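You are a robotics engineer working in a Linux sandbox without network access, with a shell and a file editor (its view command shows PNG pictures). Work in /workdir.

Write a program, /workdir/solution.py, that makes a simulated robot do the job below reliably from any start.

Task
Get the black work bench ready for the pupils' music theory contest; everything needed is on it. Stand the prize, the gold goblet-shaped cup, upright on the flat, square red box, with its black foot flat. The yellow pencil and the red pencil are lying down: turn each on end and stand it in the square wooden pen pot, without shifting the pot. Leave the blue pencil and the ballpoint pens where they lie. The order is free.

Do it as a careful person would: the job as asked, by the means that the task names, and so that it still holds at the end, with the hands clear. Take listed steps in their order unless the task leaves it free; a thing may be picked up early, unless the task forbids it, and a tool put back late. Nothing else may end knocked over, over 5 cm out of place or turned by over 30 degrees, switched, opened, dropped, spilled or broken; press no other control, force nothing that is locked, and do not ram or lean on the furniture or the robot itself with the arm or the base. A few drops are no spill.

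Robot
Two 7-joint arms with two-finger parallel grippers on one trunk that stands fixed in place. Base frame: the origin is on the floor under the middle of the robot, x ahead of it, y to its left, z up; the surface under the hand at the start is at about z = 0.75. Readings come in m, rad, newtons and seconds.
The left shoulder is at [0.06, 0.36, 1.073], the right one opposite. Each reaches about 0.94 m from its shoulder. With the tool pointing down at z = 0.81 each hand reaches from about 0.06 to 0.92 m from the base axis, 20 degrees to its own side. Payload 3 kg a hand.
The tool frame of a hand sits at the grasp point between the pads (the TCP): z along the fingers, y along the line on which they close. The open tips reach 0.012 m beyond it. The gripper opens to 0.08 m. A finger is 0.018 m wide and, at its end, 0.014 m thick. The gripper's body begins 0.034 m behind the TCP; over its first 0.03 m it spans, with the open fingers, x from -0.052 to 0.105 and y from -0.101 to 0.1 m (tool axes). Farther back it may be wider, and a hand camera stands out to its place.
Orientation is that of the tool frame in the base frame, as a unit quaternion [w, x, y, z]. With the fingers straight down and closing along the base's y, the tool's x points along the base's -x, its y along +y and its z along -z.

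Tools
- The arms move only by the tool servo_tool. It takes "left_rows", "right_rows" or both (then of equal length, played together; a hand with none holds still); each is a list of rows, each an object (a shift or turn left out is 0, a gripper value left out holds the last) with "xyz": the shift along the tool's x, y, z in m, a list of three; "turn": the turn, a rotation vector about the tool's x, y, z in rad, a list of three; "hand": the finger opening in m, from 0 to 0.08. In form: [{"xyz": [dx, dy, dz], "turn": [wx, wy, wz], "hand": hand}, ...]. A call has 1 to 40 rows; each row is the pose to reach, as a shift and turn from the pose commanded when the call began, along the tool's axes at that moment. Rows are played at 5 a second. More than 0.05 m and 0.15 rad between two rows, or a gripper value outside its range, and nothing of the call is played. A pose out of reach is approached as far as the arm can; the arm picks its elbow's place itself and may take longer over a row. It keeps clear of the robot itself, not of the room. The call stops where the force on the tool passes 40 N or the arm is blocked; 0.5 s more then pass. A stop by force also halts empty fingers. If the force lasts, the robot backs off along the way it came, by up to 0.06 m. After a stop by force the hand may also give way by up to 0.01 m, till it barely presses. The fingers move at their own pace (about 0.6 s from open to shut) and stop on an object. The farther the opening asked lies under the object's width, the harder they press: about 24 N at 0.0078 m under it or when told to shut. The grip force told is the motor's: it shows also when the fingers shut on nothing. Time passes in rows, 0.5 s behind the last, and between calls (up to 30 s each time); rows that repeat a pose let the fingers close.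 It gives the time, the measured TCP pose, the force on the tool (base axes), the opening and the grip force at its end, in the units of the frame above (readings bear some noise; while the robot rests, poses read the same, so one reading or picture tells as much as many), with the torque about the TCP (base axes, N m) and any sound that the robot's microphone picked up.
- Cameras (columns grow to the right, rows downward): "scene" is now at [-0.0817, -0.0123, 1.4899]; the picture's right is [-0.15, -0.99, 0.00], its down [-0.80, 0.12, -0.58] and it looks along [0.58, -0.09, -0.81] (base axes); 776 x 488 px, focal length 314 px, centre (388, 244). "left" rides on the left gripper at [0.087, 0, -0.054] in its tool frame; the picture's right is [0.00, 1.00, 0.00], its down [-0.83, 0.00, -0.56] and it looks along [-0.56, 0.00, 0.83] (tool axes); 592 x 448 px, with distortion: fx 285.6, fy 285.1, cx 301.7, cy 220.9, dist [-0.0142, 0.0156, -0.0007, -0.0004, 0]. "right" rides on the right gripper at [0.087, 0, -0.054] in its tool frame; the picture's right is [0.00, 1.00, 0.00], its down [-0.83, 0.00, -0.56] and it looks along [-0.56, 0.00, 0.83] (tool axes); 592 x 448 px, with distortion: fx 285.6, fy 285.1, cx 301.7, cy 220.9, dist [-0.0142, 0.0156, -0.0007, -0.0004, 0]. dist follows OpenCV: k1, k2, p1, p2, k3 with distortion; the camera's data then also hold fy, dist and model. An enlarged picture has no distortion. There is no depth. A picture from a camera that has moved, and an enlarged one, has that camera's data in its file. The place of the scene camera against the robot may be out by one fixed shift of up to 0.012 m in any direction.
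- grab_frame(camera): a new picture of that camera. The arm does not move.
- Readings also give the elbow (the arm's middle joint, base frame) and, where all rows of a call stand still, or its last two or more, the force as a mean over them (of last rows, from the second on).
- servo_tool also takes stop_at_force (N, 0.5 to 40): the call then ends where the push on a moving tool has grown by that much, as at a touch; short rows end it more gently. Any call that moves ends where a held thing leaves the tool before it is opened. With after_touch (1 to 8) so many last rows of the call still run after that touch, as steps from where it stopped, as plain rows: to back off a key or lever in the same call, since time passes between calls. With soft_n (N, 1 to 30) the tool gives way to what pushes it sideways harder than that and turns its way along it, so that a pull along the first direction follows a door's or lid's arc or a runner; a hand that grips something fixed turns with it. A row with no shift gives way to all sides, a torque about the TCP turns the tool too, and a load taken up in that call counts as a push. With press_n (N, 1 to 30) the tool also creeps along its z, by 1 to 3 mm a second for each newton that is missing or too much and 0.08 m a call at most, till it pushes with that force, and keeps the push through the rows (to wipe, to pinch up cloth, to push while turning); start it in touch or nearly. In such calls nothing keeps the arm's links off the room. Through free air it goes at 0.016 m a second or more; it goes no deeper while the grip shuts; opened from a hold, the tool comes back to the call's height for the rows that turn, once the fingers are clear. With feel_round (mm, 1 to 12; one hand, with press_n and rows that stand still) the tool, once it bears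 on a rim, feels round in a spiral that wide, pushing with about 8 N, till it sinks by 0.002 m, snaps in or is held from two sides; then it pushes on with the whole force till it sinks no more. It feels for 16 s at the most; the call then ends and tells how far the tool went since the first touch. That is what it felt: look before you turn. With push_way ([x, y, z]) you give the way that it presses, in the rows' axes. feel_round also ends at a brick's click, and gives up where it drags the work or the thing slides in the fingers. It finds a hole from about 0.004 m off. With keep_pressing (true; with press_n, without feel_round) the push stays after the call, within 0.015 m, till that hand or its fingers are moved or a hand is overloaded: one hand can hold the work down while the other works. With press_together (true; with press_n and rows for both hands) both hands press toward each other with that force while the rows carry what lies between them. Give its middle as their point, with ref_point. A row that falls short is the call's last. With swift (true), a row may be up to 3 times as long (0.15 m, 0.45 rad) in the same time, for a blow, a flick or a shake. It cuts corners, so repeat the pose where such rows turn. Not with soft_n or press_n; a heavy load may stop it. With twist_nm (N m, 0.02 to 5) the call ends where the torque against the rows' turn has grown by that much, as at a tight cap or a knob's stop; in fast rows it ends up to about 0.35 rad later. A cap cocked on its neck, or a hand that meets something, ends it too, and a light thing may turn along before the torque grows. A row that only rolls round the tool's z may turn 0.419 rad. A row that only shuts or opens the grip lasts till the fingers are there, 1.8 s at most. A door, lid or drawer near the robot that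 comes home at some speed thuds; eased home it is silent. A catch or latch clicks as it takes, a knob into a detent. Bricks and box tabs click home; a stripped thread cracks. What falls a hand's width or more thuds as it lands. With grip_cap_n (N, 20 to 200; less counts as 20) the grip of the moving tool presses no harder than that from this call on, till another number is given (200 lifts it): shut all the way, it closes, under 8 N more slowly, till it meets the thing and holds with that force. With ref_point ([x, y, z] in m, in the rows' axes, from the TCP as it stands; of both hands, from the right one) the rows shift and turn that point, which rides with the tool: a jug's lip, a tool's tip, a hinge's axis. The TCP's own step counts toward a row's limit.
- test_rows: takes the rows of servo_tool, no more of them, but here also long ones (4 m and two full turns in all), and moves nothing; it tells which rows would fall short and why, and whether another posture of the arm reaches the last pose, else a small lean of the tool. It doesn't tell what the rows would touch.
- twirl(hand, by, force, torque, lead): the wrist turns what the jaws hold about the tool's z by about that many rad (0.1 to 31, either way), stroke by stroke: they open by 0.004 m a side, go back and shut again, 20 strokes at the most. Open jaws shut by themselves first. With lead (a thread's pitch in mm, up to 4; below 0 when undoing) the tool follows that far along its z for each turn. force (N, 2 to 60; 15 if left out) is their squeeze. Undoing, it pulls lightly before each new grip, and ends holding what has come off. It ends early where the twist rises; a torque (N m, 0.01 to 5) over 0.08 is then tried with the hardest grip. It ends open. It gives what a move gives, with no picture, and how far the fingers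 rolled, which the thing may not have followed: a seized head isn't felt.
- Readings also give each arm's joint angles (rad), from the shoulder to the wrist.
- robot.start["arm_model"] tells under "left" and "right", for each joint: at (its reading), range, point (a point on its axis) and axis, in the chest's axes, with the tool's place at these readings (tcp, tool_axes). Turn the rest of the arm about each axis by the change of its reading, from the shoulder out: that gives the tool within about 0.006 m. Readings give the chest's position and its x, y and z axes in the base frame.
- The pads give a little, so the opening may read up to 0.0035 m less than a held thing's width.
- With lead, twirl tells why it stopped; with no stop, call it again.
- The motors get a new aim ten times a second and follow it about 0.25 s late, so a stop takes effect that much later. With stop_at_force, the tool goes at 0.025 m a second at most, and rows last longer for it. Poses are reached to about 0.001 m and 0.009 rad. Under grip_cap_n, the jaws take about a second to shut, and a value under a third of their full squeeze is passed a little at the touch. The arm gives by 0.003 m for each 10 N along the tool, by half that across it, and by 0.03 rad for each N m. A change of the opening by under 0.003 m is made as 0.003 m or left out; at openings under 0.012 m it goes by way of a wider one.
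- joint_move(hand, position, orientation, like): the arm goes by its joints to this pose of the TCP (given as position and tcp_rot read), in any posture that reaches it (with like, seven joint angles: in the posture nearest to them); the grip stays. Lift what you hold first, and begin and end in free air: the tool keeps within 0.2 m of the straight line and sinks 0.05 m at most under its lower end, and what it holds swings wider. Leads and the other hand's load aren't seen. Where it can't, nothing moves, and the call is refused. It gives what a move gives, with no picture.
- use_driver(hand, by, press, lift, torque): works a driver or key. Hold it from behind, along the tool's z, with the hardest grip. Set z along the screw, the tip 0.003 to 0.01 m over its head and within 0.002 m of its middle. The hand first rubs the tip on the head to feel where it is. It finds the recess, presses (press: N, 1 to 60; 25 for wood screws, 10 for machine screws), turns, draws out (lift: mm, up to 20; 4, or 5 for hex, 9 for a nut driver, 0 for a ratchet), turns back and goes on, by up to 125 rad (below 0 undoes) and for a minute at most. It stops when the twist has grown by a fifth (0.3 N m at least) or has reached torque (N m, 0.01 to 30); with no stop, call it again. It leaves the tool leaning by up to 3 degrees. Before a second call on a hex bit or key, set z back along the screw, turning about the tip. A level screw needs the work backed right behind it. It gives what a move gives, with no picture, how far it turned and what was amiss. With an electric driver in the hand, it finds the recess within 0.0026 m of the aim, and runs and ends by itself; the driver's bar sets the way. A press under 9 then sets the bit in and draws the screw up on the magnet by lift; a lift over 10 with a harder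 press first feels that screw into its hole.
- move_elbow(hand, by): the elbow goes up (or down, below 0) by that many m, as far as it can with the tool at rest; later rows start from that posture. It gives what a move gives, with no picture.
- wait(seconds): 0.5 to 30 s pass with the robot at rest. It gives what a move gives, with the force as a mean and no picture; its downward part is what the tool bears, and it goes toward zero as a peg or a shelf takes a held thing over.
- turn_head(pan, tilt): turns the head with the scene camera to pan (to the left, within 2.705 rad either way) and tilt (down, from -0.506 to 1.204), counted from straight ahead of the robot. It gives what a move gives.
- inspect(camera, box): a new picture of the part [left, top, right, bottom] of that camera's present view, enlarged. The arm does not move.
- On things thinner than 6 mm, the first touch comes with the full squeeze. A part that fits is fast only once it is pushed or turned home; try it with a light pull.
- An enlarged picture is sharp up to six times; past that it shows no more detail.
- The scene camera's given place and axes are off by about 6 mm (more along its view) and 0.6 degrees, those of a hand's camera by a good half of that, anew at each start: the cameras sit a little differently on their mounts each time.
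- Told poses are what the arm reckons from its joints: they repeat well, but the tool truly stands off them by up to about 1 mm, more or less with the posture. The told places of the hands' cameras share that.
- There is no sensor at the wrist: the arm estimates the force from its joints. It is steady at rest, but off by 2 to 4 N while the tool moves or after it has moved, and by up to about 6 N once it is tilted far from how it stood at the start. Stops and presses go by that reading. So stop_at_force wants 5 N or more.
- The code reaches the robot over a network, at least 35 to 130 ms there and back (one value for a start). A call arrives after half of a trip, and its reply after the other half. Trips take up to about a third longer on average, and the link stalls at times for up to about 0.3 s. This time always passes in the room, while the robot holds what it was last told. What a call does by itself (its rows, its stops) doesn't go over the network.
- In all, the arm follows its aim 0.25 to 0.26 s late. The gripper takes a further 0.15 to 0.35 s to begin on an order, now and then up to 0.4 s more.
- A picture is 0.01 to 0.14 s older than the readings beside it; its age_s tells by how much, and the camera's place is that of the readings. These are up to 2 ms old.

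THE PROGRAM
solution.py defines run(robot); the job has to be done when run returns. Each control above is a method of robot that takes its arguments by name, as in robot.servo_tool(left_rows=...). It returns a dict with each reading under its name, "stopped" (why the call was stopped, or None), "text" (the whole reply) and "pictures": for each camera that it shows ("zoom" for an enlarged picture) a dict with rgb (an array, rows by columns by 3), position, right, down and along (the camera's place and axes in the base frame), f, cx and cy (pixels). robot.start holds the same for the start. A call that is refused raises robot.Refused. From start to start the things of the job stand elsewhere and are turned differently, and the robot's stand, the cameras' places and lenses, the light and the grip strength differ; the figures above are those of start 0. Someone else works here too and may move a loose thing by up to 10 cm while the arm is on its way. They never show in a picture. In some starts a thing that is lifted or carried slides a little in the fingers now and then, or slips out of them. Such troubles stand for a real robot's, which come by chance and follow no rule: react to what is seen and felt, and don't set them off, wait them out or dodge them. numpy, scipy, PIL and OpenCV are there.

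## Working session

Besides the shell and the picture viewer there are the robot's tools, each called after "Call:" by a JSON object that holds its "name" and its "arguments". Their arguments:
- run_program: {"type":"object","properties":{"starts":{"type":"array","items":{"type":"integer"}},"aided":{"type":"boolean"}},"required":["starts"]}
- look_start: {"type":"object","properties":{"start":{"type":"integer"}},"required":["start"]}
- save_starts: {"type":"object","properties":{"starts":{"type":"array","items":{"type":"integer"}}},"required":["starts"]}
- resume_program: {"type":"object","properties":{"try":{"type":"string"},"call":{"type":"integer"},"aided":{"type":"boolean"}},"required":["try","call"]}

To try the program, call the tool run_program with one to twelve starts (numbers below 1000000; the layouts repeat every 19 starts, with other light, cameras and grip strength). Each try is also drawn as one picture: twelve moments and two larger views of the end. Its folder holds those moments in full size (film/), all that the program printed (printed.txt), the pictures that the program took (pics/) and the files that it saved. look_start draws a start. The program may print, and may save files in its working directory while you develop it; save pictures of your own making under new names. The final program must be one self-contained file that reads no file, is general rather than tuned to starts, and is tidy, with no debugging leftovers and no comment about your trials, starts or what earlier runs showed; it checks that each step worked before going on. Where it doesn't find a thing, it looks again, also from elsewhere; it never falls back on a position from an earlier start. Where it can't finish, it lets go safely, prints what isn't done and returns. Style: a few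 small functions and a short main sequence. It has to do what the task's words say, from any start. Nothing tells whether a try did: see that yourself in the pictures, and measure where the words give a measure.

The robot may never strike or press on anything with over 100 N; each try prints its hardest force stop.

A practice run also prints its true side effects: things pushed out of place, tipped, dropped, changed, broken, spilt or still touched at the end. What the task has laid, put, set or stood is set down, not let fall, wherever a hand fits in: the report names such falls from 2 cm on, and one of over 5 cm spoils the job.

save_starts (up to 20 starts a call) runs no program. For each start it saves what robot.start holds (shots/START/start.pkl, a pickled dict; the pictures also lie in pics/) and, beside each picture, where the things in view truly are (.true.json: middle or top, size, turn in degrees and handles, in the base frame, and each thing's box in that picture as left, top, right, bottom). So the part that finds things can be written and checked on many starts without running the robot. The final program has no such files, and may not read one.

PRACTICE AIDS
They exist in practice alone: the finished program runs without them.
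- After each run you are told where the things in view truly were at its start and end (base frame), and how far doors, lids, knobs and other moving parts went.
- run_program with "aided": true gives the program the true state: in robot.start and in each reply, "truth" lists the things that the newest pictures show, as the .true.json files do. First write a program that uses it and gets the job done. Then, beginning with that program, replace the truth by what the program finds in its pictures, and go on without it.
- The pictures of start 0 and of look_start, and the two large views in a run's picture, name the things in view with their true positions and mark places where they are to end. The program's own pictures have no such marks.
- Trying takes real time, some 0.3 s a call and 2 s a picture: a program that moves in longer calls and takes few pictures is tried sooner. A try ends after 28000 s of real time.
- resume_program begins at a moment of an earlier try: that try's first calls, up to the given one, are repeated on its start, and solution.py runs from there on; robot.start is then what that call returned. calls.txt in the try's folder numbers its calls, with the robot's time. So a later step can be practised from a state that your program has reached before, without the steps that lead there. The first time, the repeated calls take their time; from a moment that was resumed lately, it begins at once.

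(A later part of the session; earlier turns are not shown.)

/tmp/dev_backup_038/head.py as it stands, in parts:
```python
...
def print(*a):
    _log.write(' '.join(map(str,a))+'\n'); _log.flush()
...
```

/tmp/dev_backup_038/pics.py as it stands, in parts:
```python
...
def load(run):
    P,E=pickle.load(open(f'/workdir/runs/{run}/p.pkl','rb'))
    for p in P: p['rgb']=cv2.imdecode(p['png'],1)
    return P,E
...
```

```bash
cd /workdir && sed -n 470,928p solution.py
```

```text
        """Poses as rows, counted from where the hand is."""
        here, back = self.pose[:3], attitude(self.pose).inv()
        return {f"{self.side}_rows": [{"xyz": back.apply(pose[:3] - here).tolist(),
                                       "turn": (back * attitude(pose)).as_rotvec().tolist()} for pose in poses]}

    def reaches(self, *poses):
        """Whether the arm could go through these poses from where it is, short of the ends of its yaw range."""
        if any(abs(pose[3] + 50 * self.sign) > 165 for pose in poses):
            return False
        legs = [np.linspace(a, b, 5)[1:] for a, b in zip((self.pose, *poses), poses)]
        try:
            return "fall short" not in self.robot.test_rows(**self.rows(np.vstack(legs)))["text"]
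        except self.robot.Refused:
            return False

    def play(self, poses, **options):
        """Play poses as rows, and tell why they were stopped, if they were."""
        for first in range(0, len(poses), 40):
            try:
                self.reading = self.robot.servo_tool(**self.rows(poses[first:first + 40]), **options)
            except self.robot.Refused as refusal:
                raise Retry(refusal)
            if self.reading["stopped"]:
                return self.reading["stopped"]
        require(distance(self.pose[:3], poses[-1, :3]) < 0.006, f"the {self.side} hand fell short")
        return None

    def move(self, *poses, pace=1.0):
        """Move through poses, starting and ending gently."""
        path = np.vstack([self.pose, *poses])
        legs = np.maximum(distance(path[1:, :3], path[:-1, :3]) / 0.03, distance(path[1:, 3:], path[:-1, 3:]) / 7)
        if legs.sum() > 0.04:
            marks, count = np.r_[0, np.cumsum(legs)], int(legs.sum() / pace) + 3
            steps = np.cumsum([min(k + 1, count - k, 3) for k in range(count)])
            ticks = steps / steps[-1] * marks[-1]
            stopped = self.play(np.column_stack([np.interp(ticks, marks, part) for part in path.T]))
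            require(not stopped, stopped)

    def creep(self, goal, step):
        """Go to a pose, ever more slowly, and tell whether something was in the way; a touch has to be felt twice."""
        for _ in range(6):
            start = self.pose
            to_go = np.linspace(1, 0, int(distance(start[:3], goal[:3]) / step) + 4)[1:] ** 1.6
            stopped = self.play(goal + np.outer(to_go, start - goal), stop_at_force=7)
            require(not stopped or "force on the tool" in stopped, stopped)
            if not stopped or distance(self.pose[:3], start[:3]) < 0.002:
                break
        return bool(stopped)

    def descend(self, goal):
        self.creep(goal, 0.005)
        require(distance(self.pose[:3], goal[:3]) < 0.004, f"something is in the way of the {self.side} hand", Cramped)

    def touch_down(self, depth):
        return self.creep(raised(self.pose, -depth), 0.0015)

    def shape(self):
        """The hand with what it holds, as points in the tool's axes."""
        hand = hand_shape(float(self.read("grip_width")))
        return np.vstack([hand, solid(self.load, self.load_ends)]) if self.load else hand

    def route(self, goal, floor):
        """The straight way to a pose or above it, raised wherever a part would be below floor(points)."""
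        shape, start = self.shape(), self.pose
        steps = max(distance(start[:3], goal[:3]) / 0.01, distance(start[3:], goal[3:]) / 4)
        path = np.linspace(start, goal, int(steps) + 2)
        for pose in path:
            points = in_base(shape, pose)
            pose[2] += max(0, (floor(points) - points[:, 2]).max())
        ticks = np.arange(len(path))
        path[:, 2] = (path[:, 2] - 0.01 * np.maximum(0, np.abs(ticks - ticks[:, None]) - 1)).max(1)
        return path

    def travel(self, goal):
        """Up, across above everything, and down."""
        self.move(*self.route(goal, lambda points: ABOVE_ALL), goal)

    def carry(self, goal, relief, margin=0.012):
        """Lift, then go to a pose or above it, with the hand and its load just clear of all that stands on the way."""
        path = self.route(goal, lambda points: np.maximum(relief.under(points, margin), BENCH + margin))
        for part in (path[:1], path[1:]):
            self.move(*part, pace=0.6 if self.load == "cup" else 1.0)

    def fingers(self, opening):
        self.reading = self.robot.servo_tool(**{f"{self.side}_rows": [{"hand": opening}] * 2})
        self.load = None

    def grasp(self, name, ends):
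        opening, self.widths = (CUP_GRIP, (CUP_GRIP + 0.003, 0.076)) if name == "cup" else (0.0, (0.003, 0.011))
        self.fingers(opening)
        self.load, self.load_ends, self.picked_at = name, in_hand(ends, self.pose), self.pose
        require(self.holding, f"the {self.side} hand got no good hold", Cramped)

    @property
    def holding(self):
        return self.load and self.widths[0] < self.read("grip_width") < self.widths[1]

    def release(self):
        """Let go; of a pencil in two steps, so that it tips gently against its support and its foot stays put."""
        for opening in [OPEN] if self.load == "cup" else [PENCIL_LOOSE, PENCIL_RELEASE]:
            self.fingers(opening)

    def put_back(self, relief):
        """Set down whatever is still held where it came from."""
        if self.holding:
            with suppress(Retry):
                self.carry(self.picked_at, relief, margin=0.04)
            with suppress(Retry):
                self.creep(np.r_[self.pose[:2], self.picked_at[2] - 0.002, self.pose[3:]], 0.004)
        if self.load:
            self.release()

    def park(self):
        """Rise, and go out of the way in the arm's first posture."""
        goal = self.viewpoint(-1)
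        with suppress(Retry):
            self.travel(np.r_[self.pose[:2], max(self.pose[2], 1.12), self.pose[3:]])
        with suppress(self.robot.Refused):
            self.reading = self.robot.joint_move(hand=self.side, position=goal[:3].tolist(), like=self.posture,
                                                 orientation=np.roll(attitude(goal).as_quat(), 1).tolist())
        with suppress(Retry):
            self.travel(goal)


class Rig:
    """Both arms, the three cameras, and where the things were last seen."""

    def __init__(self, robot):
        self.robot, self.left, self.right = robot, Arm(robot, "left"), Arm(robot, "right")
        self.errors = dict.fromkeys(("scene", "left", "right"), np.zeros(6))
        self.places, self.clutter, self.tried, self.attempts = {}, None, [], dict.fromkeys(THINGS, 0)
        robot.turn_head(pan=0.0, tilt=0.8)

    def view(self, camera):
        """A new, enlarged picture: all that a hand's camera sees, or the scene camera's part with the bench."""
        first = self.robot.start["pictures"][camera]
        box = [0, 0, *first["rgb"].shape[1::-1]]
        if camera == "scene":
            box = np.int_([first["cx"], first["cy"]] * 2 + first["f"] * np.array([-0.6, -0.42, 0.6, 0.33])).tolist()
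        return View(camera, self.robot.inspect(camera=camera, box=box)["pictures"]["zoom"], self.errors[camera])

    def place(self, name):
        require(name in self.places, f"{THINGS[name]} is not in view")
        return self.places[name]

    def penalty(self, pose):
        """The cost of trying a pose like those that have not helped."""
        return 8 * sum(alike(pose[:4], other[:4], 0.01, 20) for other in self.tried)

    def look(self, *names, held=None, also=()):
        """Find these things anew without moving, and also some others if they are in view."""
        views = [self.view(camera) for camera in self.errors]
        for name in (*names, *also):
            found = find(name, views, self.places.get(name), name == held)
            require(found is not None or name in also, f"{THINGS[name]} is not in view")
            if found is not None:
                self.places[name] = found

    def look_at_load(self, arm, target):
        """See how the load sits in the hand, and where its target is."""
        self.places[arm.load] = expected = in_base(arm.load_ends, arm.pose)
        self.look(arm.load, target, held=arm.load)
        ends = nearest_first(self.places[arm.load], expected[0])
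        require(distance(ends[0], arm.pose[:3]) < 0.06, f"{THINGS[arm.load]} is not in the hand")
        arm.load_ends = in_hand(ends, arm.pose)

    def take_stock(self, views):
        found = {name: find(name, views, self.places.get(name)) for name in THINGS}
        self.places = {name: place for name, place in found.items() if place is not None}

    def map_clutter(self, views):
        """Note where anything else lies about: that counts as 3 cm high, or as 1 cm where it is as thin as a pencil."""
        plane, self.clutter = bench_grid(Relief.CELL, 0.004), np.empty((0, 3))
        unknown = self.relief().under(plane.reshape(-1, 3), 0.006) < BENCH
        mask = cluttered(views, plane) & unknown.reshape(plane.shape[:2])
        plane[..., 2] = BENCH + 0.01 + 0.02 * cv2.dilate(cv2.erode(np.uint8(mask), np.ones((7, 7))), np.ones((13, 13)))
        self.clutter = plane[mask]

    def relief(self, but=None, over=-1.0):
        """The relief of everything but one thing, as far as it is over some height."""
        points = np.vstack([self.clutter] + [solid(name, place) for name, place in self.places.items() if name != but])
        return Relief(points[points[:, 2] > BENCH + over])

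    def overview(self):
        """Find everything anew, with the hands out of the way."""
        self.left.park()
        self.right.park()
        self.take_stock([self.view(camera) for camera in self.errors])

    def survey(self):
        """Look from many sides, and calibrate the cameras on these pictures."""
        views = []
        self.left.park()
        self.right.park()
        for arm in (self.left, self.right):
            for number in range(len(VIEWPOINTS)):
                with suppress(Retry):
                    arm.travel(arm.viewpoint(number))
                views.append(self.view(arm.side))
        views.append(self.view("scene"))
        self.errors.update(calibrate(views))
        self.take_stock(views)
        self.map_clutter(views)

    def line_up(self, arm, target, plan, height):
        """Bring the load to a height above the pose that plan() gives, till a new look at it and its target agrees."""
        goal = plan()
        for _ in range(5):
            arm.carry(raised(goal, height), self.relief(but=arm.load))
            self.look_at_load(arm, target)
            goal, before = plan(), goal
            if alike(goal, before, 0.01, 6):
                arm.move(raised(goal, height))
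                return goal
        raise Retry("the looks do not agree")


# ---------------------------------------------------------------- grasping and placing

def nearest_first(ends, point):
    return ends[np.argsort(distance(ends, point))]


def grasp_along(arm, relief, ends, inset, slant, side):
    """The pose that takes a long thing near its first end, slanting out over that end and kept above the relief.

    With side 1 the hand's camera is beyond that end, with -1 over the thing."""
    way = unit(ends[1] - ends[0])
    rotation = attitude([0, 0, 0, heading(side * way), side * slant, 0])
    pose = arm.pose_of(ends[0] + inset * way, rotation)
    hand = in_base(np.vstack([hand_shape(0), hand_shape(PENCIL_OPENING)]), pose)
    bed = pose[2] - 0.0035 if lean(ends) > 70 and pose[2] > BENCH + 0.009 else BENCH
    return raised(pose, max(0, (np.maximum(relief.under(hand, 0.002) + 1e-4, bed) - hand[:, 2]).max()))


def bringing(arm, pose, ends, place, way, swing=0):
    """The pose that puts the second of a load's ends (in the tool's axes) at a place, and the first a given way."""
    ends, turn = in_base(ends, pose), Rot.from_rotvec(UP * swing, degrees=True)
    turn = Rot.align_vectors([way], [turn.apply(unit(ends[0] - ends[1]))])[0] * turn
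    return arm.pose_of(place + turn.apply(pose[:3] - ends[1]), turn * attitude(pose))


# ---------------------------------------------------------------- the cup

def cup_stands(rig, name):
    cup = rig.place(name)
    return lean(cup) < 5 and distance(cup[1], rig.place("box")[:3] + BOX_H * UP) < 0.015


def take_cup(rig, arm):
    """Grasp the cup's bowl from above."""
    def grasp():
        require(lean(rig.place("cup")) < 10, "the cup is not upright")
        return np.r_[rig.place("cup")[0] - 0.024 * UP, 0, 0, 0]

    first = grasp()
    arm.fingers(OPEN)
    arm.travel(raised(first, 0.075))
    rig.look("cup")
    arm.move(raised(grasp(), 0.075), raised(grasp(), 0.045))
    arm.descend(grasp())
    rig.look("cup", also=["box", "pot"])
    require(distance(grasp()[:3], arm.pose[:3]) < 0.008, "the cup is not between the fingers")
    arm.grasp("cup", rig.place("cup"))


def place_cup(rig, name):
    """Carry the cup low to the box, line its foot up, and set it down by touch."""
    def on_box():
        return bringing(arm, arm.pose, arm.load_ends, rig.place("box")[:3] + BOX_H * UP, UP)

    arm = rig.right
    take_cup(rig, arm)
    way = on_box()[:2] - arm.pose[:2]
    beside_box = np.r_[arm.pose[:2] + way * max(0, 1 - 0.125 / np.hypot(*way)), on_box()[2] + 0.017, arm.pose[3:]]
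    arm.carry(raised(beside_box, -BOX_H), rig.relief(but=name))
    arm.move(beside_box, pace=0.5)
    rig.look_at_load(arm, "box")
    goal = rig.line_up(arm, "box", on_box, 0.017)
    require(arm.touch_down(0.027) and abs(arm.pose[2] - goal[2]) < 0.009, "the cup did not come down on the box")
    arm.release()
    arm.move(raised(arm.pose, 0.05), pace=0.4)


# ---------------------------------------------------------------- the pencils

def pencil_stands(rig, name):
    """Whether a pencil is in the pot and steep; one that keeps sliding may at last lean across it."""
    (top, foot), pot = rig.place(name), rig.place("pot")
    if lean(rig.place(name)) > (21 if rig.attempts[name] < 7 else 55) or foot[2] > BENCH + 0.05:
        return False
    at_rim = foot + (top - foot) * (BENCH + 0.8 * POT_H - foot[2]) / (top[2] - foot[2])
    return np.abs(Rot.from_rotvec(-pot[3:]).apply(at_rim - pot[:3])[:2]).max() < POT_HALF - 0.002


def corners_of_pot(rig, arm, pose, ends, relief):
    """Poses that stand a held pencil in a free corner of the pot, leaning into it a little; the best first."""
    options, pot, hand, pencil = [], rig.place("pot"), hand_shape(PENCIL_RELEASE), solid("pencil", ends)
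    for corner, yaw in product(range(4), range(-210, 111, 15)):
        out = Rot.from_rotvec(pot[3:] + corner * np.pi / 2 * UP).apply([1, 1, 0])
        foot = pot[:3] + 0.026 * out + POT_WALL * UP
        goal = bringing(arm, pose, ends, foot, UP + 0.05 * out, yaw - pose[3])
        fingers = attitude(goal).apply(UP)
        awkward = np.hypot(*fingers[:2]) * abs(heading(fingers) + 75)
        shaft = in_base(pencil, goal)
        if awkward < 50 and fingers[2] < -0.05 and relief.room(shaft[shaft[:, 2] > BENCH + POT_H / 2]):
            room, swing = relief.room(in_base(hand, goal)), abs(yaw - pose[3])
            there = distance(goal[:2], pose[:2]) < 0.015 and swing < 7
            cost = awkward / 8 + swing / 60 + rig.penalty(np.r_[foot, 0]) - out[0] - 600 * room - 6 * there
            if room >= 0.004:
                options.append((cost, goal))
    return best_first(options)


def pencil_grasps(rig, arm, pencil, relief, tall):
    """The grasps that have room and let the hand stand a pencil up, as (cost, (ends, inset, slant, side))."""
    shape, insets, slants = hand_shape(PENCIL_OPENING), (0.012, 0.004, 0.026, 0.04), (15, 24, 8, -10, -35, 35, 45)
    for ends, *style in product((pencil, pencil[::-1]), insets, slants, (1, -1)):
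        pose, (inset, slant, side) = grasp_along(arm, tall, ends, *style), style
        angle, hand = lean(ends) - slant, in_base(shape, pose)
        in_pads = np.abs(in_hand(ends[0] + inset * unit(ends[1] - ends[0]), pose) - 0.002 * UP).max() < 0.009
        if in_pads and angle < 85 and lean(ends) < 100 and (inset + CONE) * np.cos(np.radians(angle)) < 0.028:
            yield (abs(angle - 75) / 5 + 150 * abs(inset - 0.012) + 30 * pose[0] + abs(pose[3]) / 50 + rig.penalty(pose)
                   - 3000 * min(relief.room(hand), 0.004) - 500 * min(tall.room(hand), 0.012)), (ends, *style)


def choose_grasp(rig, arm, name):
    """The best grasp from which the arm also reaches the pot."""
    relief, tall = rig.relief(but=name), rig.relief(but=name, over=LOW)
    for ends, *style in best_first(pencil_grasps(rig, arm, rig.place(name), relief, tall)):
        pose = grasp_along(arm, tall, ends, *style)
        way = [raised(pose, 0.25), pose]
        if arm.reaches(*way):
            goals = corners_of_pot(rig, arm, pose, in_hand(ends, pose), relief)
            for goal in {round(goal[3] / 15): goal for goal in goals}.values():
                if arm.reaches(*way, raised(pose, 0.05), raised(goal, 0.12), goal):
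                    return ends, style
    raise Cramped(f"no grasp on {THINGS[name]} has room and is in reach")


def take_pencil(rig, arm, name):
    """Grasp a pencil near one end, looking again on the way down."""
    ends, style = choose_grasp(rig, arm, name)
    grasp = grasp_along(arm, rig.relief(but=name, over=LOW), ends, *style)
    rig.tried.append(grasp)
    arm.fingers(PENCIL_OPENING)
    arm.travel(raised(grasp, 0.14))
    for height in (0.04, 0):
        rig.look(name, also=["pot"])
        ends = nearest_first(rig.place(name), ends[0])
        grasp, before = grasp_along(arm, rig.relief(but=name, over=LOW), ends, *style), grasp
        require(alike(grasp, before, 0.015, 15), f"the planned grasp no longer fits {THINGS[name]}")
        arm.move(np.r_[grasp[:2], arm.pose[2], grasp[3:]])
        arm.descend(raised(grasp, height))
    arm.grasp(name, ends)
    rig.tried.pop()


def strokes(arm, pencil):
    """Ways to push a lying pencil with the shut fingers: aslant at an end, or sideways with their lower edge.

    Each is the hand's poses and the places through which the pencil goes."""
    half, spots = (pencil[1] - pencil[0]) * [0.5, 0.5, 0], np.linspace(-1, 1, 30)[:, None]
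    along, shaft = unit(half), pencil.mean(0) + spots * half
    styles = [*product((0, -0.9, 0.9), (22, -22), [0]), *product((-1.07, 1.07), [0], (-90, 90))]
    for (spot, tilt, turn), across, length in product(styles, np.outer([1, -1], np.cross(along, UP)), (0.025, 0.045)):
        way, run_up = (across, 0.0055) if tilt else (unit(across - np.sign(spot) * along), 0.035)
        rotation = attitude([0, 0, 0, heading(-way if tilt > 0 else way) + turn, tilt, 0])
        contact = np.r_[(pencil.mean(0) + spot * half)[:2], BENCH + 0.002]
        pose = arm.pose_of(contact - rotation.apply([0.009 * np.sign(tilt), 0, 0.012]), rotation)
        poses = pose + np.outer(np.linspace(-run_up, length - 0.01, 8), np.r_[way, 0, 0, 0])
        shift = (way @ along) * along + (way @ across) * across * (1 + 1.5 * spot * spots) / (1 + 1.5 * spot ** 2)
        yield poses, np.linspace(shaft, shaft + length * shift, 10)


def nudge_pencil(rig, arm, name):
    """Push a pencil to where it is best to grasp, without sweeping it or the hand into anything."""
    relief, tall, hand, options = rig.relief(but=name), rig.relief(but=name, over=LOW), hand_shape(0), []
    for poses, sweep in strokes(arm, rig.place(name)):
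        hits = np.array([relief.under(shaft, 0.004) > BENCH for shaft in sweep])
        upper = hand[hand[:, 2] < (-0.03 if abs(poses[0, 4]) > 1 else 1)]
        if not np.any(hits & ~hits[0] & (distance(sweep, sweep[0]) > 0.008)) and all(
                tall.room(in_base(hand, pose)) and relief.room(in_base(upper, pose)) for pose in poses):
            grasps = pencil_grasps(rig, arm, sweep[-1, [0, -1]], relief, tall)
            options.append((min((cost for cost, _ in grasps), default=50) + rig.penalty(poses[0]), poses))
    for start, *_, end in best_first(options):
        if arm.reaches(raised(start, 0.1), start, end):
            rig.tried.append(start)
            arm.fingers(0.0)
            arm.carry(start, rig.relief(), margin=0.03)
            arm.creep(start, 0.003)
            require(arm.pose[2] < start[2] + 0.006, f"the fingers cannot get beside {THINGS[name]}")
            arm.creep(arm.pose + end - start, 0.003)
            return


def stand_pencil(rig, name):
    """Turn a pencil on end and lower it to the pot's floor, while the other hand's camera watches."""
    def in_pot():
        for goal in corners_of_pot(rig, arm, arm.pose, arm.load_ends, rig.relief(but=name)):
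            if arm.reaches(raised(arm.pose, 0.05), raised(goal, 0.12), goal):
                return goal
        raise Retry(f"the hand has no room to stand {THINGS[name]} in the pot")

    arm, (x, y) = rig.left, rig.place("pot")[:2]
    rig.right.travel(np.array([x + 0.08, min(y, *rig.place(name)[:, 1]) - 0.24, 1.14, 90, 0, 0]))
    try:
        take_pencil(rig, arm, name)
    except Cramped:
        if rig.place(name)[0, 2] < BENCH + 0.025:
            arm.fingers(PENCIL_OPENING)
            arm.park()
            rig.look(name, also=["pot"])
            nudge_pencil(rig, arm, name)
        raise
    goal = rig.line_up(arm, "pot", in_pot, POT_H + CONE + 0.008)
    arm.descend(raised(goal, CONE + 0.008))
    require(arm.touch_down(CONE + 0.02) and arm.holding, f"{THINGS[name]} did not reach the pot's floor")
    rig.tried.append(np.r_[in_base(arm.load_ends, goal)[1], 0])
    arm.release()
    arm.move(arm.pose + np.r_[attitude(arm.pose).apply(-0.06 * UP), 0, 0, 0], pace=0.5)


# ---------------------------------------------------------------- the job

JOBS = {"cup": (place_cup, cup_stands), "yellow": (stand_pencil, pencil_stands), "red": (stand_pencil, pencil_stands)}


def is_done(rig, name):
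    try:
        return JOBS[name][1](rig, name)
    except Retry:
        return False


def attempt(rig, name):
    """Do one job and check it; after any trouble, empty the hands and look at everything anew."""
    done = [other for other in JOBS if is_done(rig, other)] + [name]
    rig.attempts[name] += 1
    try:
        JOBS[name][0](rig, name)
        rig.overview()
        for other in done:
            require(is_done(rig, other), f"{THINGS[other]} is not seen in its place")
    except Retry as problem:
        print(f"While placing {THINGS[name]}: {problem}")
        for arm in (rig.left, rig.right):
            arm.put_back(rig.relief(but=arm.load))
        rig.survey()


def run(robot):
    """Survey the bench, and take the jobs in turn until each is seen to be done or has had its attempts."""
    rig = Rig(robot)
    rig.survey()
    while todo := [name for name in JOBS if rig.attempts[name] < ATTEMPTS and not is_done(rig, name)]:
        attempt(rig, min(todo, key=rig.attempts.get))
    undone = [THINGS[name] for name in JOBS if not is_done(rig, name)]
    print("Not in place: " + ", ".join(undone) if undone else "All in place.")
```

```bash
cd /workdir && cat dev/show.sh; sed -n 220,260p runs/040_start80017/calls.txt; python3 - <<'E'
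import json,glob
for f in sorted(glob.glob('runs/040_start80017/pics/*zoom.json')):
    d=json.load(open(f))
    print(f[-13:], [round(x,3) for x in d['position']], round(d['f']), {k:v for k,v in d.items() if k in('t','camera','of')})
E
```

```text
#!/bin/bash
# show.sh RUN FROM TO : condensed log
sed -n "$2,$3p" /workdir/runs/$1/log.txt | sed -E 's/ q \[[^]]*\]//; s/ +/ /g; s/\[ /[/g; s/ \]/]/g; s/stopped in row/row/; s/the force on the tool changed.*/TOUCH/; s/; the commanded pose.*//; s/0\.([0-9]{3})[0-9]/.\1/g' | cut -c1-170
220 377.8 s servo_tool
221 379.8 s servo_tool
222 382.0 s servo_tool
223 387.4 s joint_move
224 389.6 s joint_move
225 389.7 s inspect
226 390.0 s inspect
227 390.2 s inspect
011_zoom.json [0.428, 0.15, 1.175] 286 {}
014_zoom.json [0.672, 0.209, 1.189] 286 {}
016_zoom.json [0.807, 0.153, 1.209] 286 {}
019_zoom.json [0.66, 0.452, 1.175] 286 {}
021_zoom.json [0.428, -0.148, 1.176] 286 {}
024_zoom.json [0.671, -0.208, 1.191] 286 {}
026_zoom.json [0.807, -0.154, 1.21] 286 {}
029_zoom.json [0.66, -0.452, 1.175] 286 {}
030_zoom.json [-0.071, -0.0, 1.503] 647 {}
034_zoom.json [-0.071, -0.0, 1.503] 647 {}
035_zoom.json [0.66, 0.452, 1.175] 286 {}
036_zoom.json [0.401, -0.071, 1.054] 286 {}
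040_zoom.json [-0.071, -0.0, 1.503] 647 {}
041_zoom.json [0.66, 0.452, 1.175] 286 {}
042_zoom.json [0.399, -0.071, 0.98] 286 {}
048_zoom.json [-0.071, -0.0, 1.503] 647 {}
050_zoom.json [0.66, 0.452, 1.175] 286 {}
051_zoom.json [0.397, -0.145, 1.032] 286 {}
053_zoom.json [-0.071, -0.0, 1.503] 647 {}
054_zoom.json [0.66, 0.452, 1.175] 286 {}
055_zoom.json [0.391, -0.269, 1.031] 286 {}
068_zoom.json [-0.071, -0.0, 1.503] 647 {}
069_zoom.json [0.66, 0.451, 1.176] 286 {}
070_zoom.json [0.659, -0.452, 1.176] 286 {}
078_zoom.json [-0.071, -0.0, 1.503] 647 {}
079_zoom.json [0.564, 0.166, 0.933] 286 {}
080_zoom.json [0.619, -0.299, 1.194] 286 {}
084_zoom.json [-0.071, -0.0, 1.503] 647 {}
085_zoom.json [0.565, 0.169, 0.834] 286 {}
087_zoom.json [0.619, -0.299, 1.194] 286 {}
096_zoom.json [-0.071, 0.0, 1.503] 647 {}
097_zoom.json [0.564, 0.103, 1.097] 286 {}
098_zoom.json [0.619, -0.299, 1.194] 286 {}
114_zoom.json [-0.071, -0.0, 1.503] 647 {}
115_zoom.json [0.66, 0.452, 1.175] 286 {}
116_zoom.json [0.658, -0.454, 1.176] 286 {}
123_zoom.json [-0.071, -0.0, 1.503] 647 {}
124_zoom.json [0.569, 0.123, 0.944] 286 {}
125_zoom.json [0.618, -0.299, 1.193] 286 {}
129_zoom.json [-0.071, -0.0, 1.503] 647 {}
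130_zoom.json [0.57, 0.122, 0.844] 286 {}
131_zoom.json [0.618, -0.299, 1.193] 286 {}
140_zoom.json [0.428, 0.149, 1.175] 286 {}
142_zoom.json [0.671, 0.209, 1.19] 286 {}
144_zoom.json [0.807, 0.152, 1.209] 286 {}
147_zoom.json [0.659, 0.451, 1.175] 286 {}
149_zoom.json [0.429, -0.149, 1.177] 286 {}
151_zoom.json [0.672, -0.208, 1.19] 286 {}
154_zoom.json [0.807, -0.153, 1.211] 286 {}
156_zoom.json [0.659, -0.452, 1.175] 286 {}
157_zoom.json [-0.071, -0.0, 1.503] 647 {}
164_zoom.json [-0.071, -0.0, 1.503] 647 {}
165_zoom.json [0.63, 0.161, 0.933] 286 {}
166_zoom.json [0.619, -0.299, 1.194] 286 {}
169_zoom.json [-0.071, -0.0, 1.503] 647 {}
170_zoom.json [0.63, 0.161, 0.833] 286 {}
171_zoom.json [0.619, -0.299, 1.194] 286 {}
177_zoom.json [-0.071, -0.0, 1.503] 647 {}
178_zoom.json [0.491, 0.106, 1.095] 286 {}
179_zoom.json [0.619, -0.299, 1.194] 286 {}
194_zoom.json [-0.071, -0.0, 1.503] 647 {}
195_zoom.json [0.658, 0.451, 1.175] 286 {}
196_zoom.json [0.659, -0.452, 1.176] 286 {}
202_zoom.json [0.429, 0.149, 1.176] 286 {}
204_zoom.json [0.671, 0.208, 1.19] 286 {}
206_zoom.json [0.808, 0.153, 1.209] 286 {}
209_zoom.json [0.659, 0.451, 1.175] 286 {}
211_zoom.json [0.429, -0.15, 1.177] 286 {}
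213_zoom.json [0.671, -0.209, 1.19] 286 {}
215_zoom.json [0.807, -0.152, 1.211] 286 {}
217_zoom.json [0.659, -0.452, 1.175] 286 {}
218_zoom.json [-0.071, -0.0, 1.503] 647 {}
226_zoom.json [-0.071, -0.0, 1.503] 647 {}
227_zoom.json [0.406, 0.141, 1.036] 286 {}
228_zoom.json [0.616, -0.303, 1.194] 286 {}
231_zoom.json [-0.071, -0.0, 1.503] 647 {}
232_zoom.json [0.403, 0.137, 0.937] 286 {}
233_zoom.json [0.616, -0.303, 1.194] 286 {}
241_zoom.json [-0.071, -0.0, 1.503] 647 {}
242_zoom.json [0.585, -0.04, 1.101] 286 {}
243_zoom.json [0.616, -0.303, 1.194] 286 {}
247_zoom.json [-0.071, -0.0, 1.503] 647 {}
248_zoom.json [0.587, -0.06, 1.115] 286 {}
249_zoom.json [0.616, -0.303, 1.194] 286 {}
263_zoom.json [-0.071, -0.0, 1.503] 647 {}
264_zoom.json [0.659, 0.451, 1.176] 286 {}
265_zoom.json [0.659, -0.452, 1.176] 286 {}
```

```bash
cd /workdir && python3 - <<'E'
import json,numpy as np
from PIL import Image, ImageDraw
D='runs/040_start80017/pics/'
def crop(n,p=(0.54,0.03,0.82),r=70,s=3):
    d=json.load(open(D+f'{n:03d}_zoom.json')); im=Image.open(D+f'{n:03d}_zoom.png').convert('RGB')
    A=np.array([d['right'],d['down'],d['along']]); l=A@(np.array(p)-d['position'])
    u,v=l[0]/l[2]*d['f']+d['cx'],l[1]/l[2]*d['f']+d['cy']
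    c=im.crop((int(u-r),int(v-r),int(u+r),int(v+r))).resize((2*r*s,2*r*s),Image.LANCZOS)
    c=c.point(lambda x:int(255*(x/255)**0.6))
    ImageDraw.Draw(c).text((4,4),str(n),fill=(0,255,0)); return c
rows=[[29,116,196,265],[21,149,211,218],[30,114,194,263]]
W=Image.new('RGB',(420*4,420*3))
for i,r in enumerate(rows):
    for j,n in enumerate(r): W.paste(crop(n),(420*j,420*i))
W.save('/tmp/pot17.png')
E
```

```text
(no output)
```

View /tmp/pot17.png

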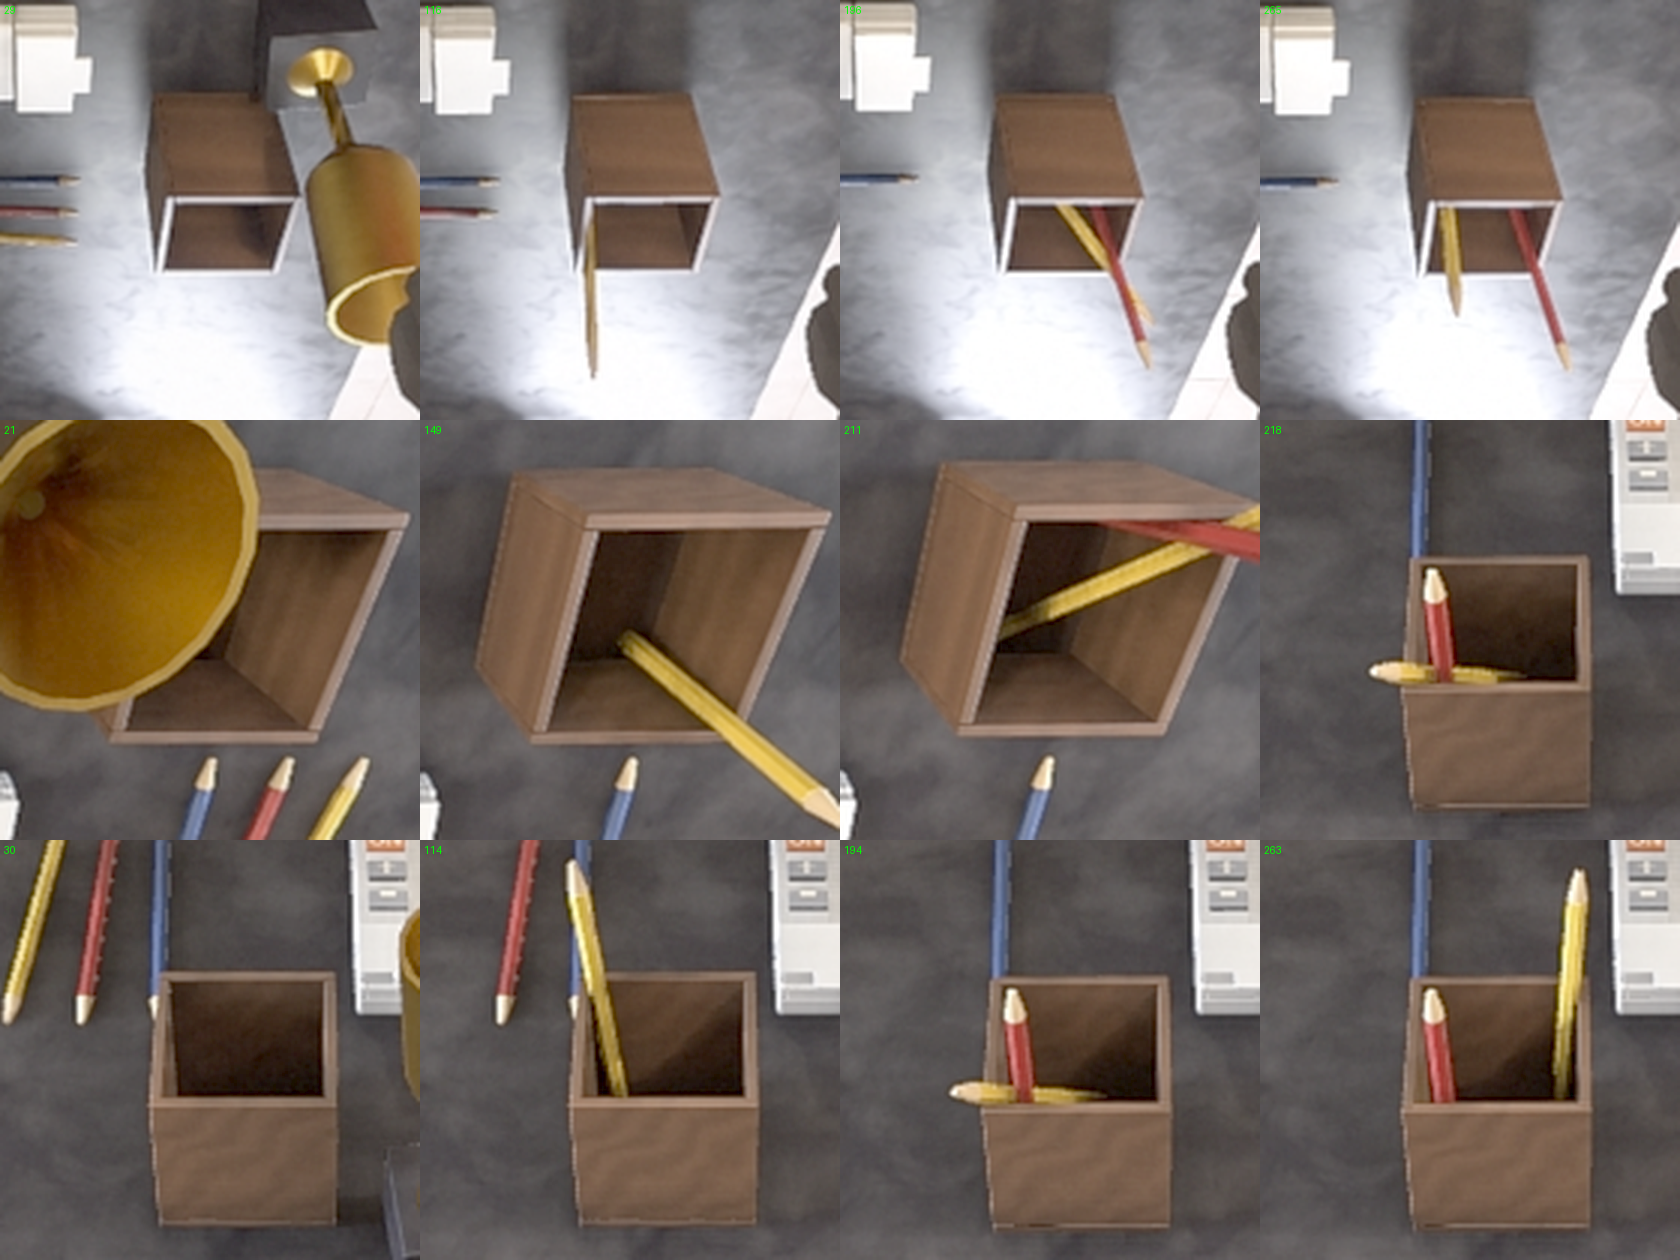

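```bash
cd /workdir && python3 - <<'E'
import json,numpy as np
from PIL import Image, ImageDraw
D='runs/040_start80017/pics/'
def crop(n,p=(0.54,0.05,0.86),r=105,s=2):
    d=json.load(open(D+f'{n:03d}_zoom.json')); im=Image.open(D+f'{n:03d}_zoom.png').convert('RGB')
    A=np.array([d['right'],d['down'],d['along']]); l=A@(np.array(p)-d['position'])
    u,v=l[0]/l[2]*d['f']+d['cx'],l[1]/l[2]*d['f']+d['cy']
    c=im.crop((int(u-r),int(v-r),int(u+r),int(v+r))).resize((2*r*s,2*r*s),Image.LANCZOS)
    c=c.point(lambda x:int(255*(x/255)**0.6))
    ImageDraw.Draw(c).text((4,4),str(n),fill=(0,255,0)); return c
rows=[[129,164,169,177],[131,166,171,179]]
W=Image.new('RGB',(420*4,420*2))
for i,r in enumerate(rows):
    for j,n in enumerate(r): W.paste(crop(n),(420*j,420*i))
W.save('/tmp/pot17b.png')
E
```

```text
(no output)
```

View /tmp/pot17b.png

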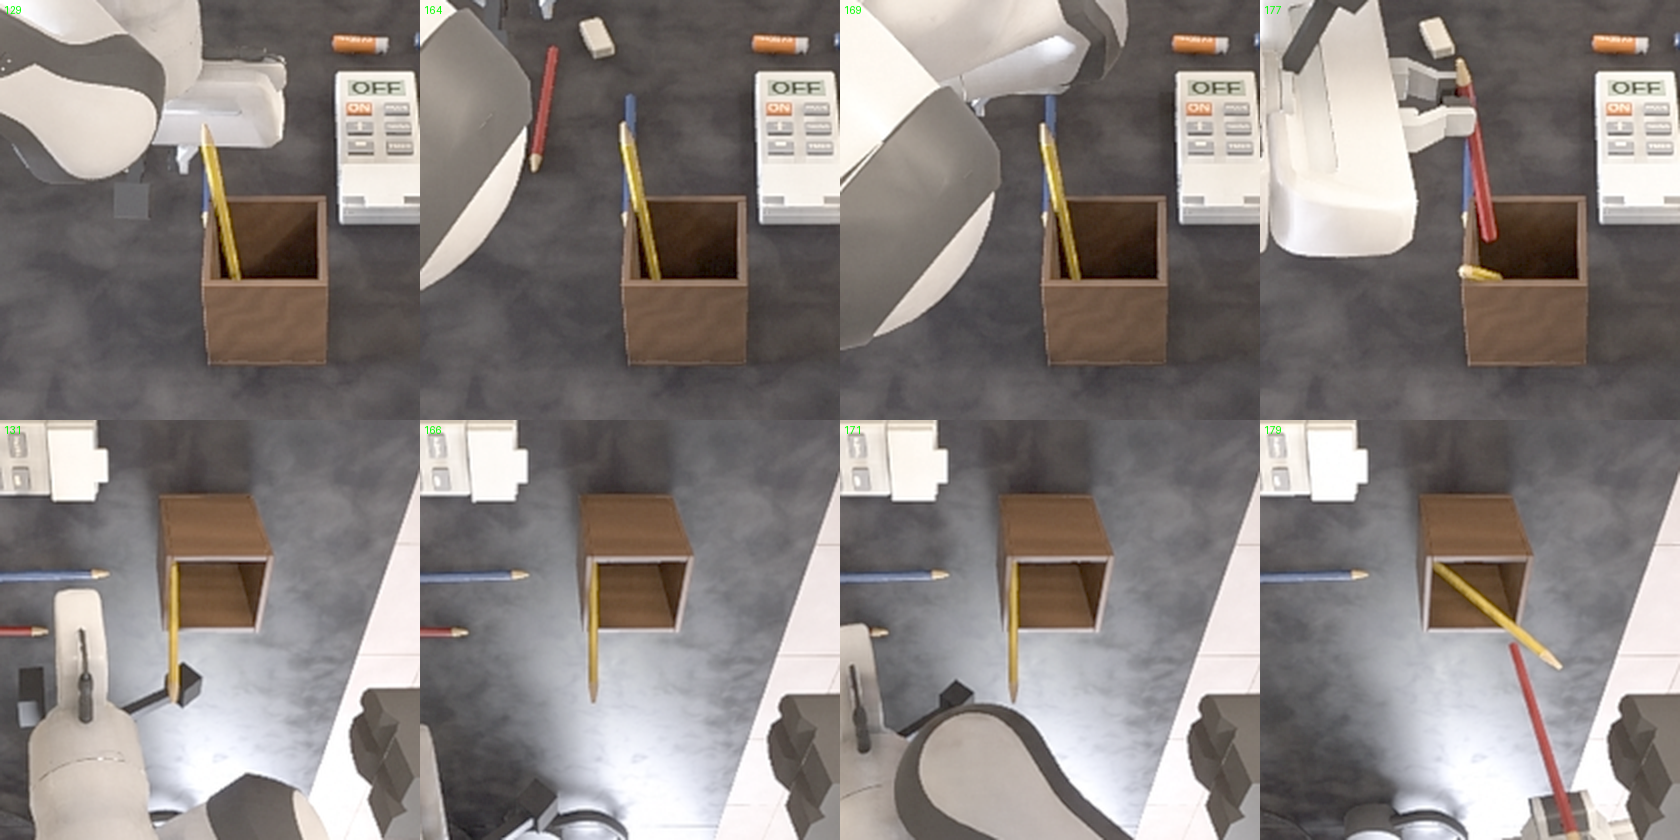

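```bash
cd /workdir && cat dev/build.sh dev/wrap.py && dev/build.sh dev/wrap.py && wc -l solution.py
```

```text
#!/bin/bash
cd /workdir; cat dev/p1_head.py dev/p2_pictures.py dev/p3_find.py dev/p4_robot.py dev/p5_task.py > dev/prog.py
cat dev/prog.py "$@" > solution.py; python3 -m py_compile solution.py; wc -l dev/prog.py


# ======================= development wrapper =======================
import pickle as _pk, time as _time, traceback as _tb
_log = open('log.txt', 'w')
_pics = []; _now = [0.0]
np.set_printoptions(precision=4, suppress=True, linewidth=220)
def _L(*a):
    _log.write(' '.join(map(str, a)) + '\n'); _log.flush()
_print = print
def print(*a):
    _print('%.0fs' % _now[0], *[str(x)[:110] for x in a]); _L('PRINT', *a)
class _Proxy:
    def __init__(s, robot): s._r = robot; s.start = robot.start; s.Refused = robot.Refused; s.n = 0
    def __getattr__(s, name):
        def call(**kw):
            try: r = getattr(s._r, name)(**kw)
            except s.Refused as e:
                _L('REFUSED', name, str(e)[:200]); raise
            s.n += 1; _now[0] = r.get('t', _now[0])
            th = r.get('truth') or []
            th = [t for t in th if 'centre' in t and t['name'] in ('pencil', 'cup trophy', 'medal box', 'pen pot')]
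            if name == 'inspect':
                p = dict(r['pictures']['zoom']); p.update(cam=kw['camera'], truth=th, n=s.n)
                p['png'] = cv2.imencode('.png', p.pop('rgb'))[1]; _pics.append(p)
            elif name == 'test_rows':
                _L(s.n, 'test', len(kw.get('left_rows', [])), r['text'][:170].replace('\n', ' ') if 'fall short' in r['text'] else 'ok')
            else:
                for side in ('left', 'right'):
                    if side + '_rows' in kw or kw.get('hand') == side:
                        a = Arm(s, side); a.reading = r; p = a.pose
                        _L(s.n, '%.1f' % r['t'], side[0], len(kw.get(side + '_rows', [])), p[:3], np.round(p[3:], 1), 'F', r[side + '_force'], 'w', r[side + '_grip_width'],
                           r[side + '_finger_force'], 'q', np.round(r[side + '_joint angles'], 1), kw.get('stop_at_force', ''), (r['stopped'] or '')[:110],
                           [l for l in r['text'].split('\n') if 'heard' in l or 'short' in l] or '')
            return r
        return call
_View0 = View.__init__
def _vinit(s, camera, picture, error):
    _View0(s, camera, picture, error); s.idx = len(_pics) - 1
View.__init__ = _vinit
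_shown = shown; _fits = []
def shown(fits, views=2):
    _fits.append(fits); return _shown(fits, views)
_find = find
def find(name, views, last=None, held=False):
    _fits.clear(); t0 = _time.process_time(); thing = _find(name, views, last, held); dt = _time.process_time() - t0
    f = '/'.join('%d' % (100 * f) for f in _fits[-1]) if _fits else ''
    if thing is None:
        _L('     see', views[-1].idx, name, 'NONE', f); return None
    key = {'pot': 'pen pot', 'box': 'medal box', 'cup': 'cup trophy'}.get(name, 'pencil')
    th = [t for v in views[-3:] for t in _pics[v.idx]['truth'] if t['name'] == key]
    if thing.ndim == 2: c = thing.mean(0); ex = 'lean %.0f hd %.0f' % (lean(thing), np.degrees(np.arctan2(*(thing[0] - thing[1])[1::-1])))
    else: c = thing[:3] + [0, 0, 0.045 if key == 'pen pot' else 0.017]; ex = 'yaw %.1f' % np.degrees(thing[5])
    e = ''
    if th:
        t = min(th, key=lambda t: np.linalg.norm(c - t['centre']))
        e = 'ERR %s %d/%d' % (np.round((c - t['centre']) * 1000), t['yaw'], t['tilt'])
    _L('     see', views[-1].idx, name, c, ex, f, e, '%.1fs' % dt)
    return thing
_cal = calibrate; _errs = []
def calibrate(views):
    e = _cal(views); _errs.append((len(_pics), e)); _L('CAL', {c: np.round(x * 1000).astype(int).tolist() for c, x in e.items()}); return e
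_run = run
def run(robot):
    t0 = _time.process_time(); px = _Proxy(robot)
    try:
        _run(px)
    except Exception:
        _L(_tb.format_exc()); raise
    finally:
        _pk.dump((_pics, _errs), open('p.pkl', 'wb')); _L('cpu', _time.process_time() - t0, 'calls', px.n, 'pics', len(_pics))
928 dev/prog.py
999 solution.py
```

Call:
{"name": "run_program", "arguments": {"starts": [80017]}}

```text
start 80017: the program ran to its end; ended at 537 s after 309 calls; force stops 0; side effects: none; picture: runs/042_start80017/film.png
truly, at the start (base frame, m): cup trophy middle [0.487, -0.071, 0.85], turned -84.0 degrees; medal box middle [0.483, -0.27, 0.767], turned 0.0 degrees; pencil middle [0.71, 0.152, 0.754], turned -6.0 degrees; pen pot top [0.54, 0.03, 0.755], turned 0.0 degrees; pencil middle [0.71, 0.117, 0.754], turned -2.0 degrees; battery tester test key middle [0.663, -0.22, 0.774], slid to -0.0 (shut 0.0, open 0.003); mobile phone home key middle [0.666, -0.357, 0.759], slid to -0.0 (shut 0.0, open 0.001); pen pot middle [0.54, 0.03, 0.795], turned 0.0 degrees; battery tester middle [0.698, -0.22, 0.761], turned -90.0 degrees; mobile phone middle [0.73, -0.35, 0.754], turned -84.0 degrees; label printer power key middle [0.674, -0.494, 0.776], slid to -0.0 (shut 0.0, open 0.003); battery tester bay spring middle [0.73, -0.195, 0.768], slid to -0.0 (shut 0.0, open 0.003); label printer letter z key middle [0.699, -0.492, 0.776], slid to -0.0 (shut 0.0, open 0.003); label printer letter a key middle [0.717, -0.487, 0.776], slid to -0.0 (shut 0.0, open 0.003); label printer letter x key middle [0.699, -0.509, 0.776], slid to -0.0 (shut 0.0, open 0.003); label printer letter q key middle [0.735, -0.482, 0.776], slid to -0.0 (shut 0.0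, open 0.003)
truly, at the end (base frame, m): cup trophy middle [0.481, -0.271, 0.885], turned -84.0 degrees; medal box middle [0.483, -0.27, 0.767], turned 0.0 degrees; pencil middle [0.573, 0.063, 0.835], turned -136.0 degrees; pen pot top [0.54, 0.03, 0.755], turned 0.0 degrees; pencil middle [0.508, 0.063, 0.835], turned -41.0 degrees; mobile phone home key middle [0.666, -0.357, 0.759], slid to -0.0 (shut 0.0, open 0.001); label printer power key middle [0.674, -0.494, 0.776], slid to -0.0 (shut 0.0, open 0.003); mobile phone middle [0.73, -0.35, 0.754], turned -84.0 degrees; battery tester test key middle [0.663, -0.22, 0.774], slid to -0.0 (shut 0.0, open 0.003); battery tester middle [0.698, -0.22, 0.761], turned -90.0 degrees; label printer clear key middle [0.674, -0.54, 0.776], slid to -0.0 (shut 0.0, open 0.003); label printer battery cover middle [0.801, -0.505, 0.782], turned to 0.0 degrees (shut 0.0, open 115.0); battery tester bay spring middle [0.73, -0.195, 0.768], slid to -0.0 (shut 0.0, open 0.003); label printer middle [0.762, -0.56, 0.771], turned -90.0 degrees; label printer print key middle [0.674, -0.615, 0.776], slid to -0.0 (shut 0.0, open 0.003); headphones middle [0.572, 0.595, 0.77], turned 100.0 degrees
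truly, parts that move: battery tester test key slides from 0 (shut) to 3 (open) mm: -0 at the start, -0 to -0 on the way, -0 at the end; mobile phone home key slides from 0 (shut) to 1 (open) mm: -0 at the start, -0 to -0 on the way, -0 at the end; label printer power key slides from 0 (shut) to 3 (open) mm: -0 at the start, -0 to -0 on the way, -0 at the end; battery tester bay spring slides from 0 (shut) to 3 (open) mm: -0 at the start, -0 to -0 on the way, -0 at the end; label printer letter z key slides from 0 (shut) to 3 (open) mm: -0 at the start, -0 to -0 on the way, -0 at the end; label printer letter a key slides from 0 (shut) to 3 (open) mm: -0 at the start, -0 to -0 on the way, -0 at the end; label printer letter x key slides from 0 (shut) to 3 (open) mm: -0 at the start, -0 to -0 on the way, -0 at the end; label printer letter q key slides from 0 (shut) to 3 (open) mm: -0 at the start, -0 to -0 on the way, -0 at the end
149s While placing the yellow pencil: the yellow pencil is not seen in its place
300s While placing the yellow pencil: the yellow pencil did not reach the pot's floor
410s While placing the yellow pencil: the yellow pencil did not reach the pot's floor
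536s All in place.
```

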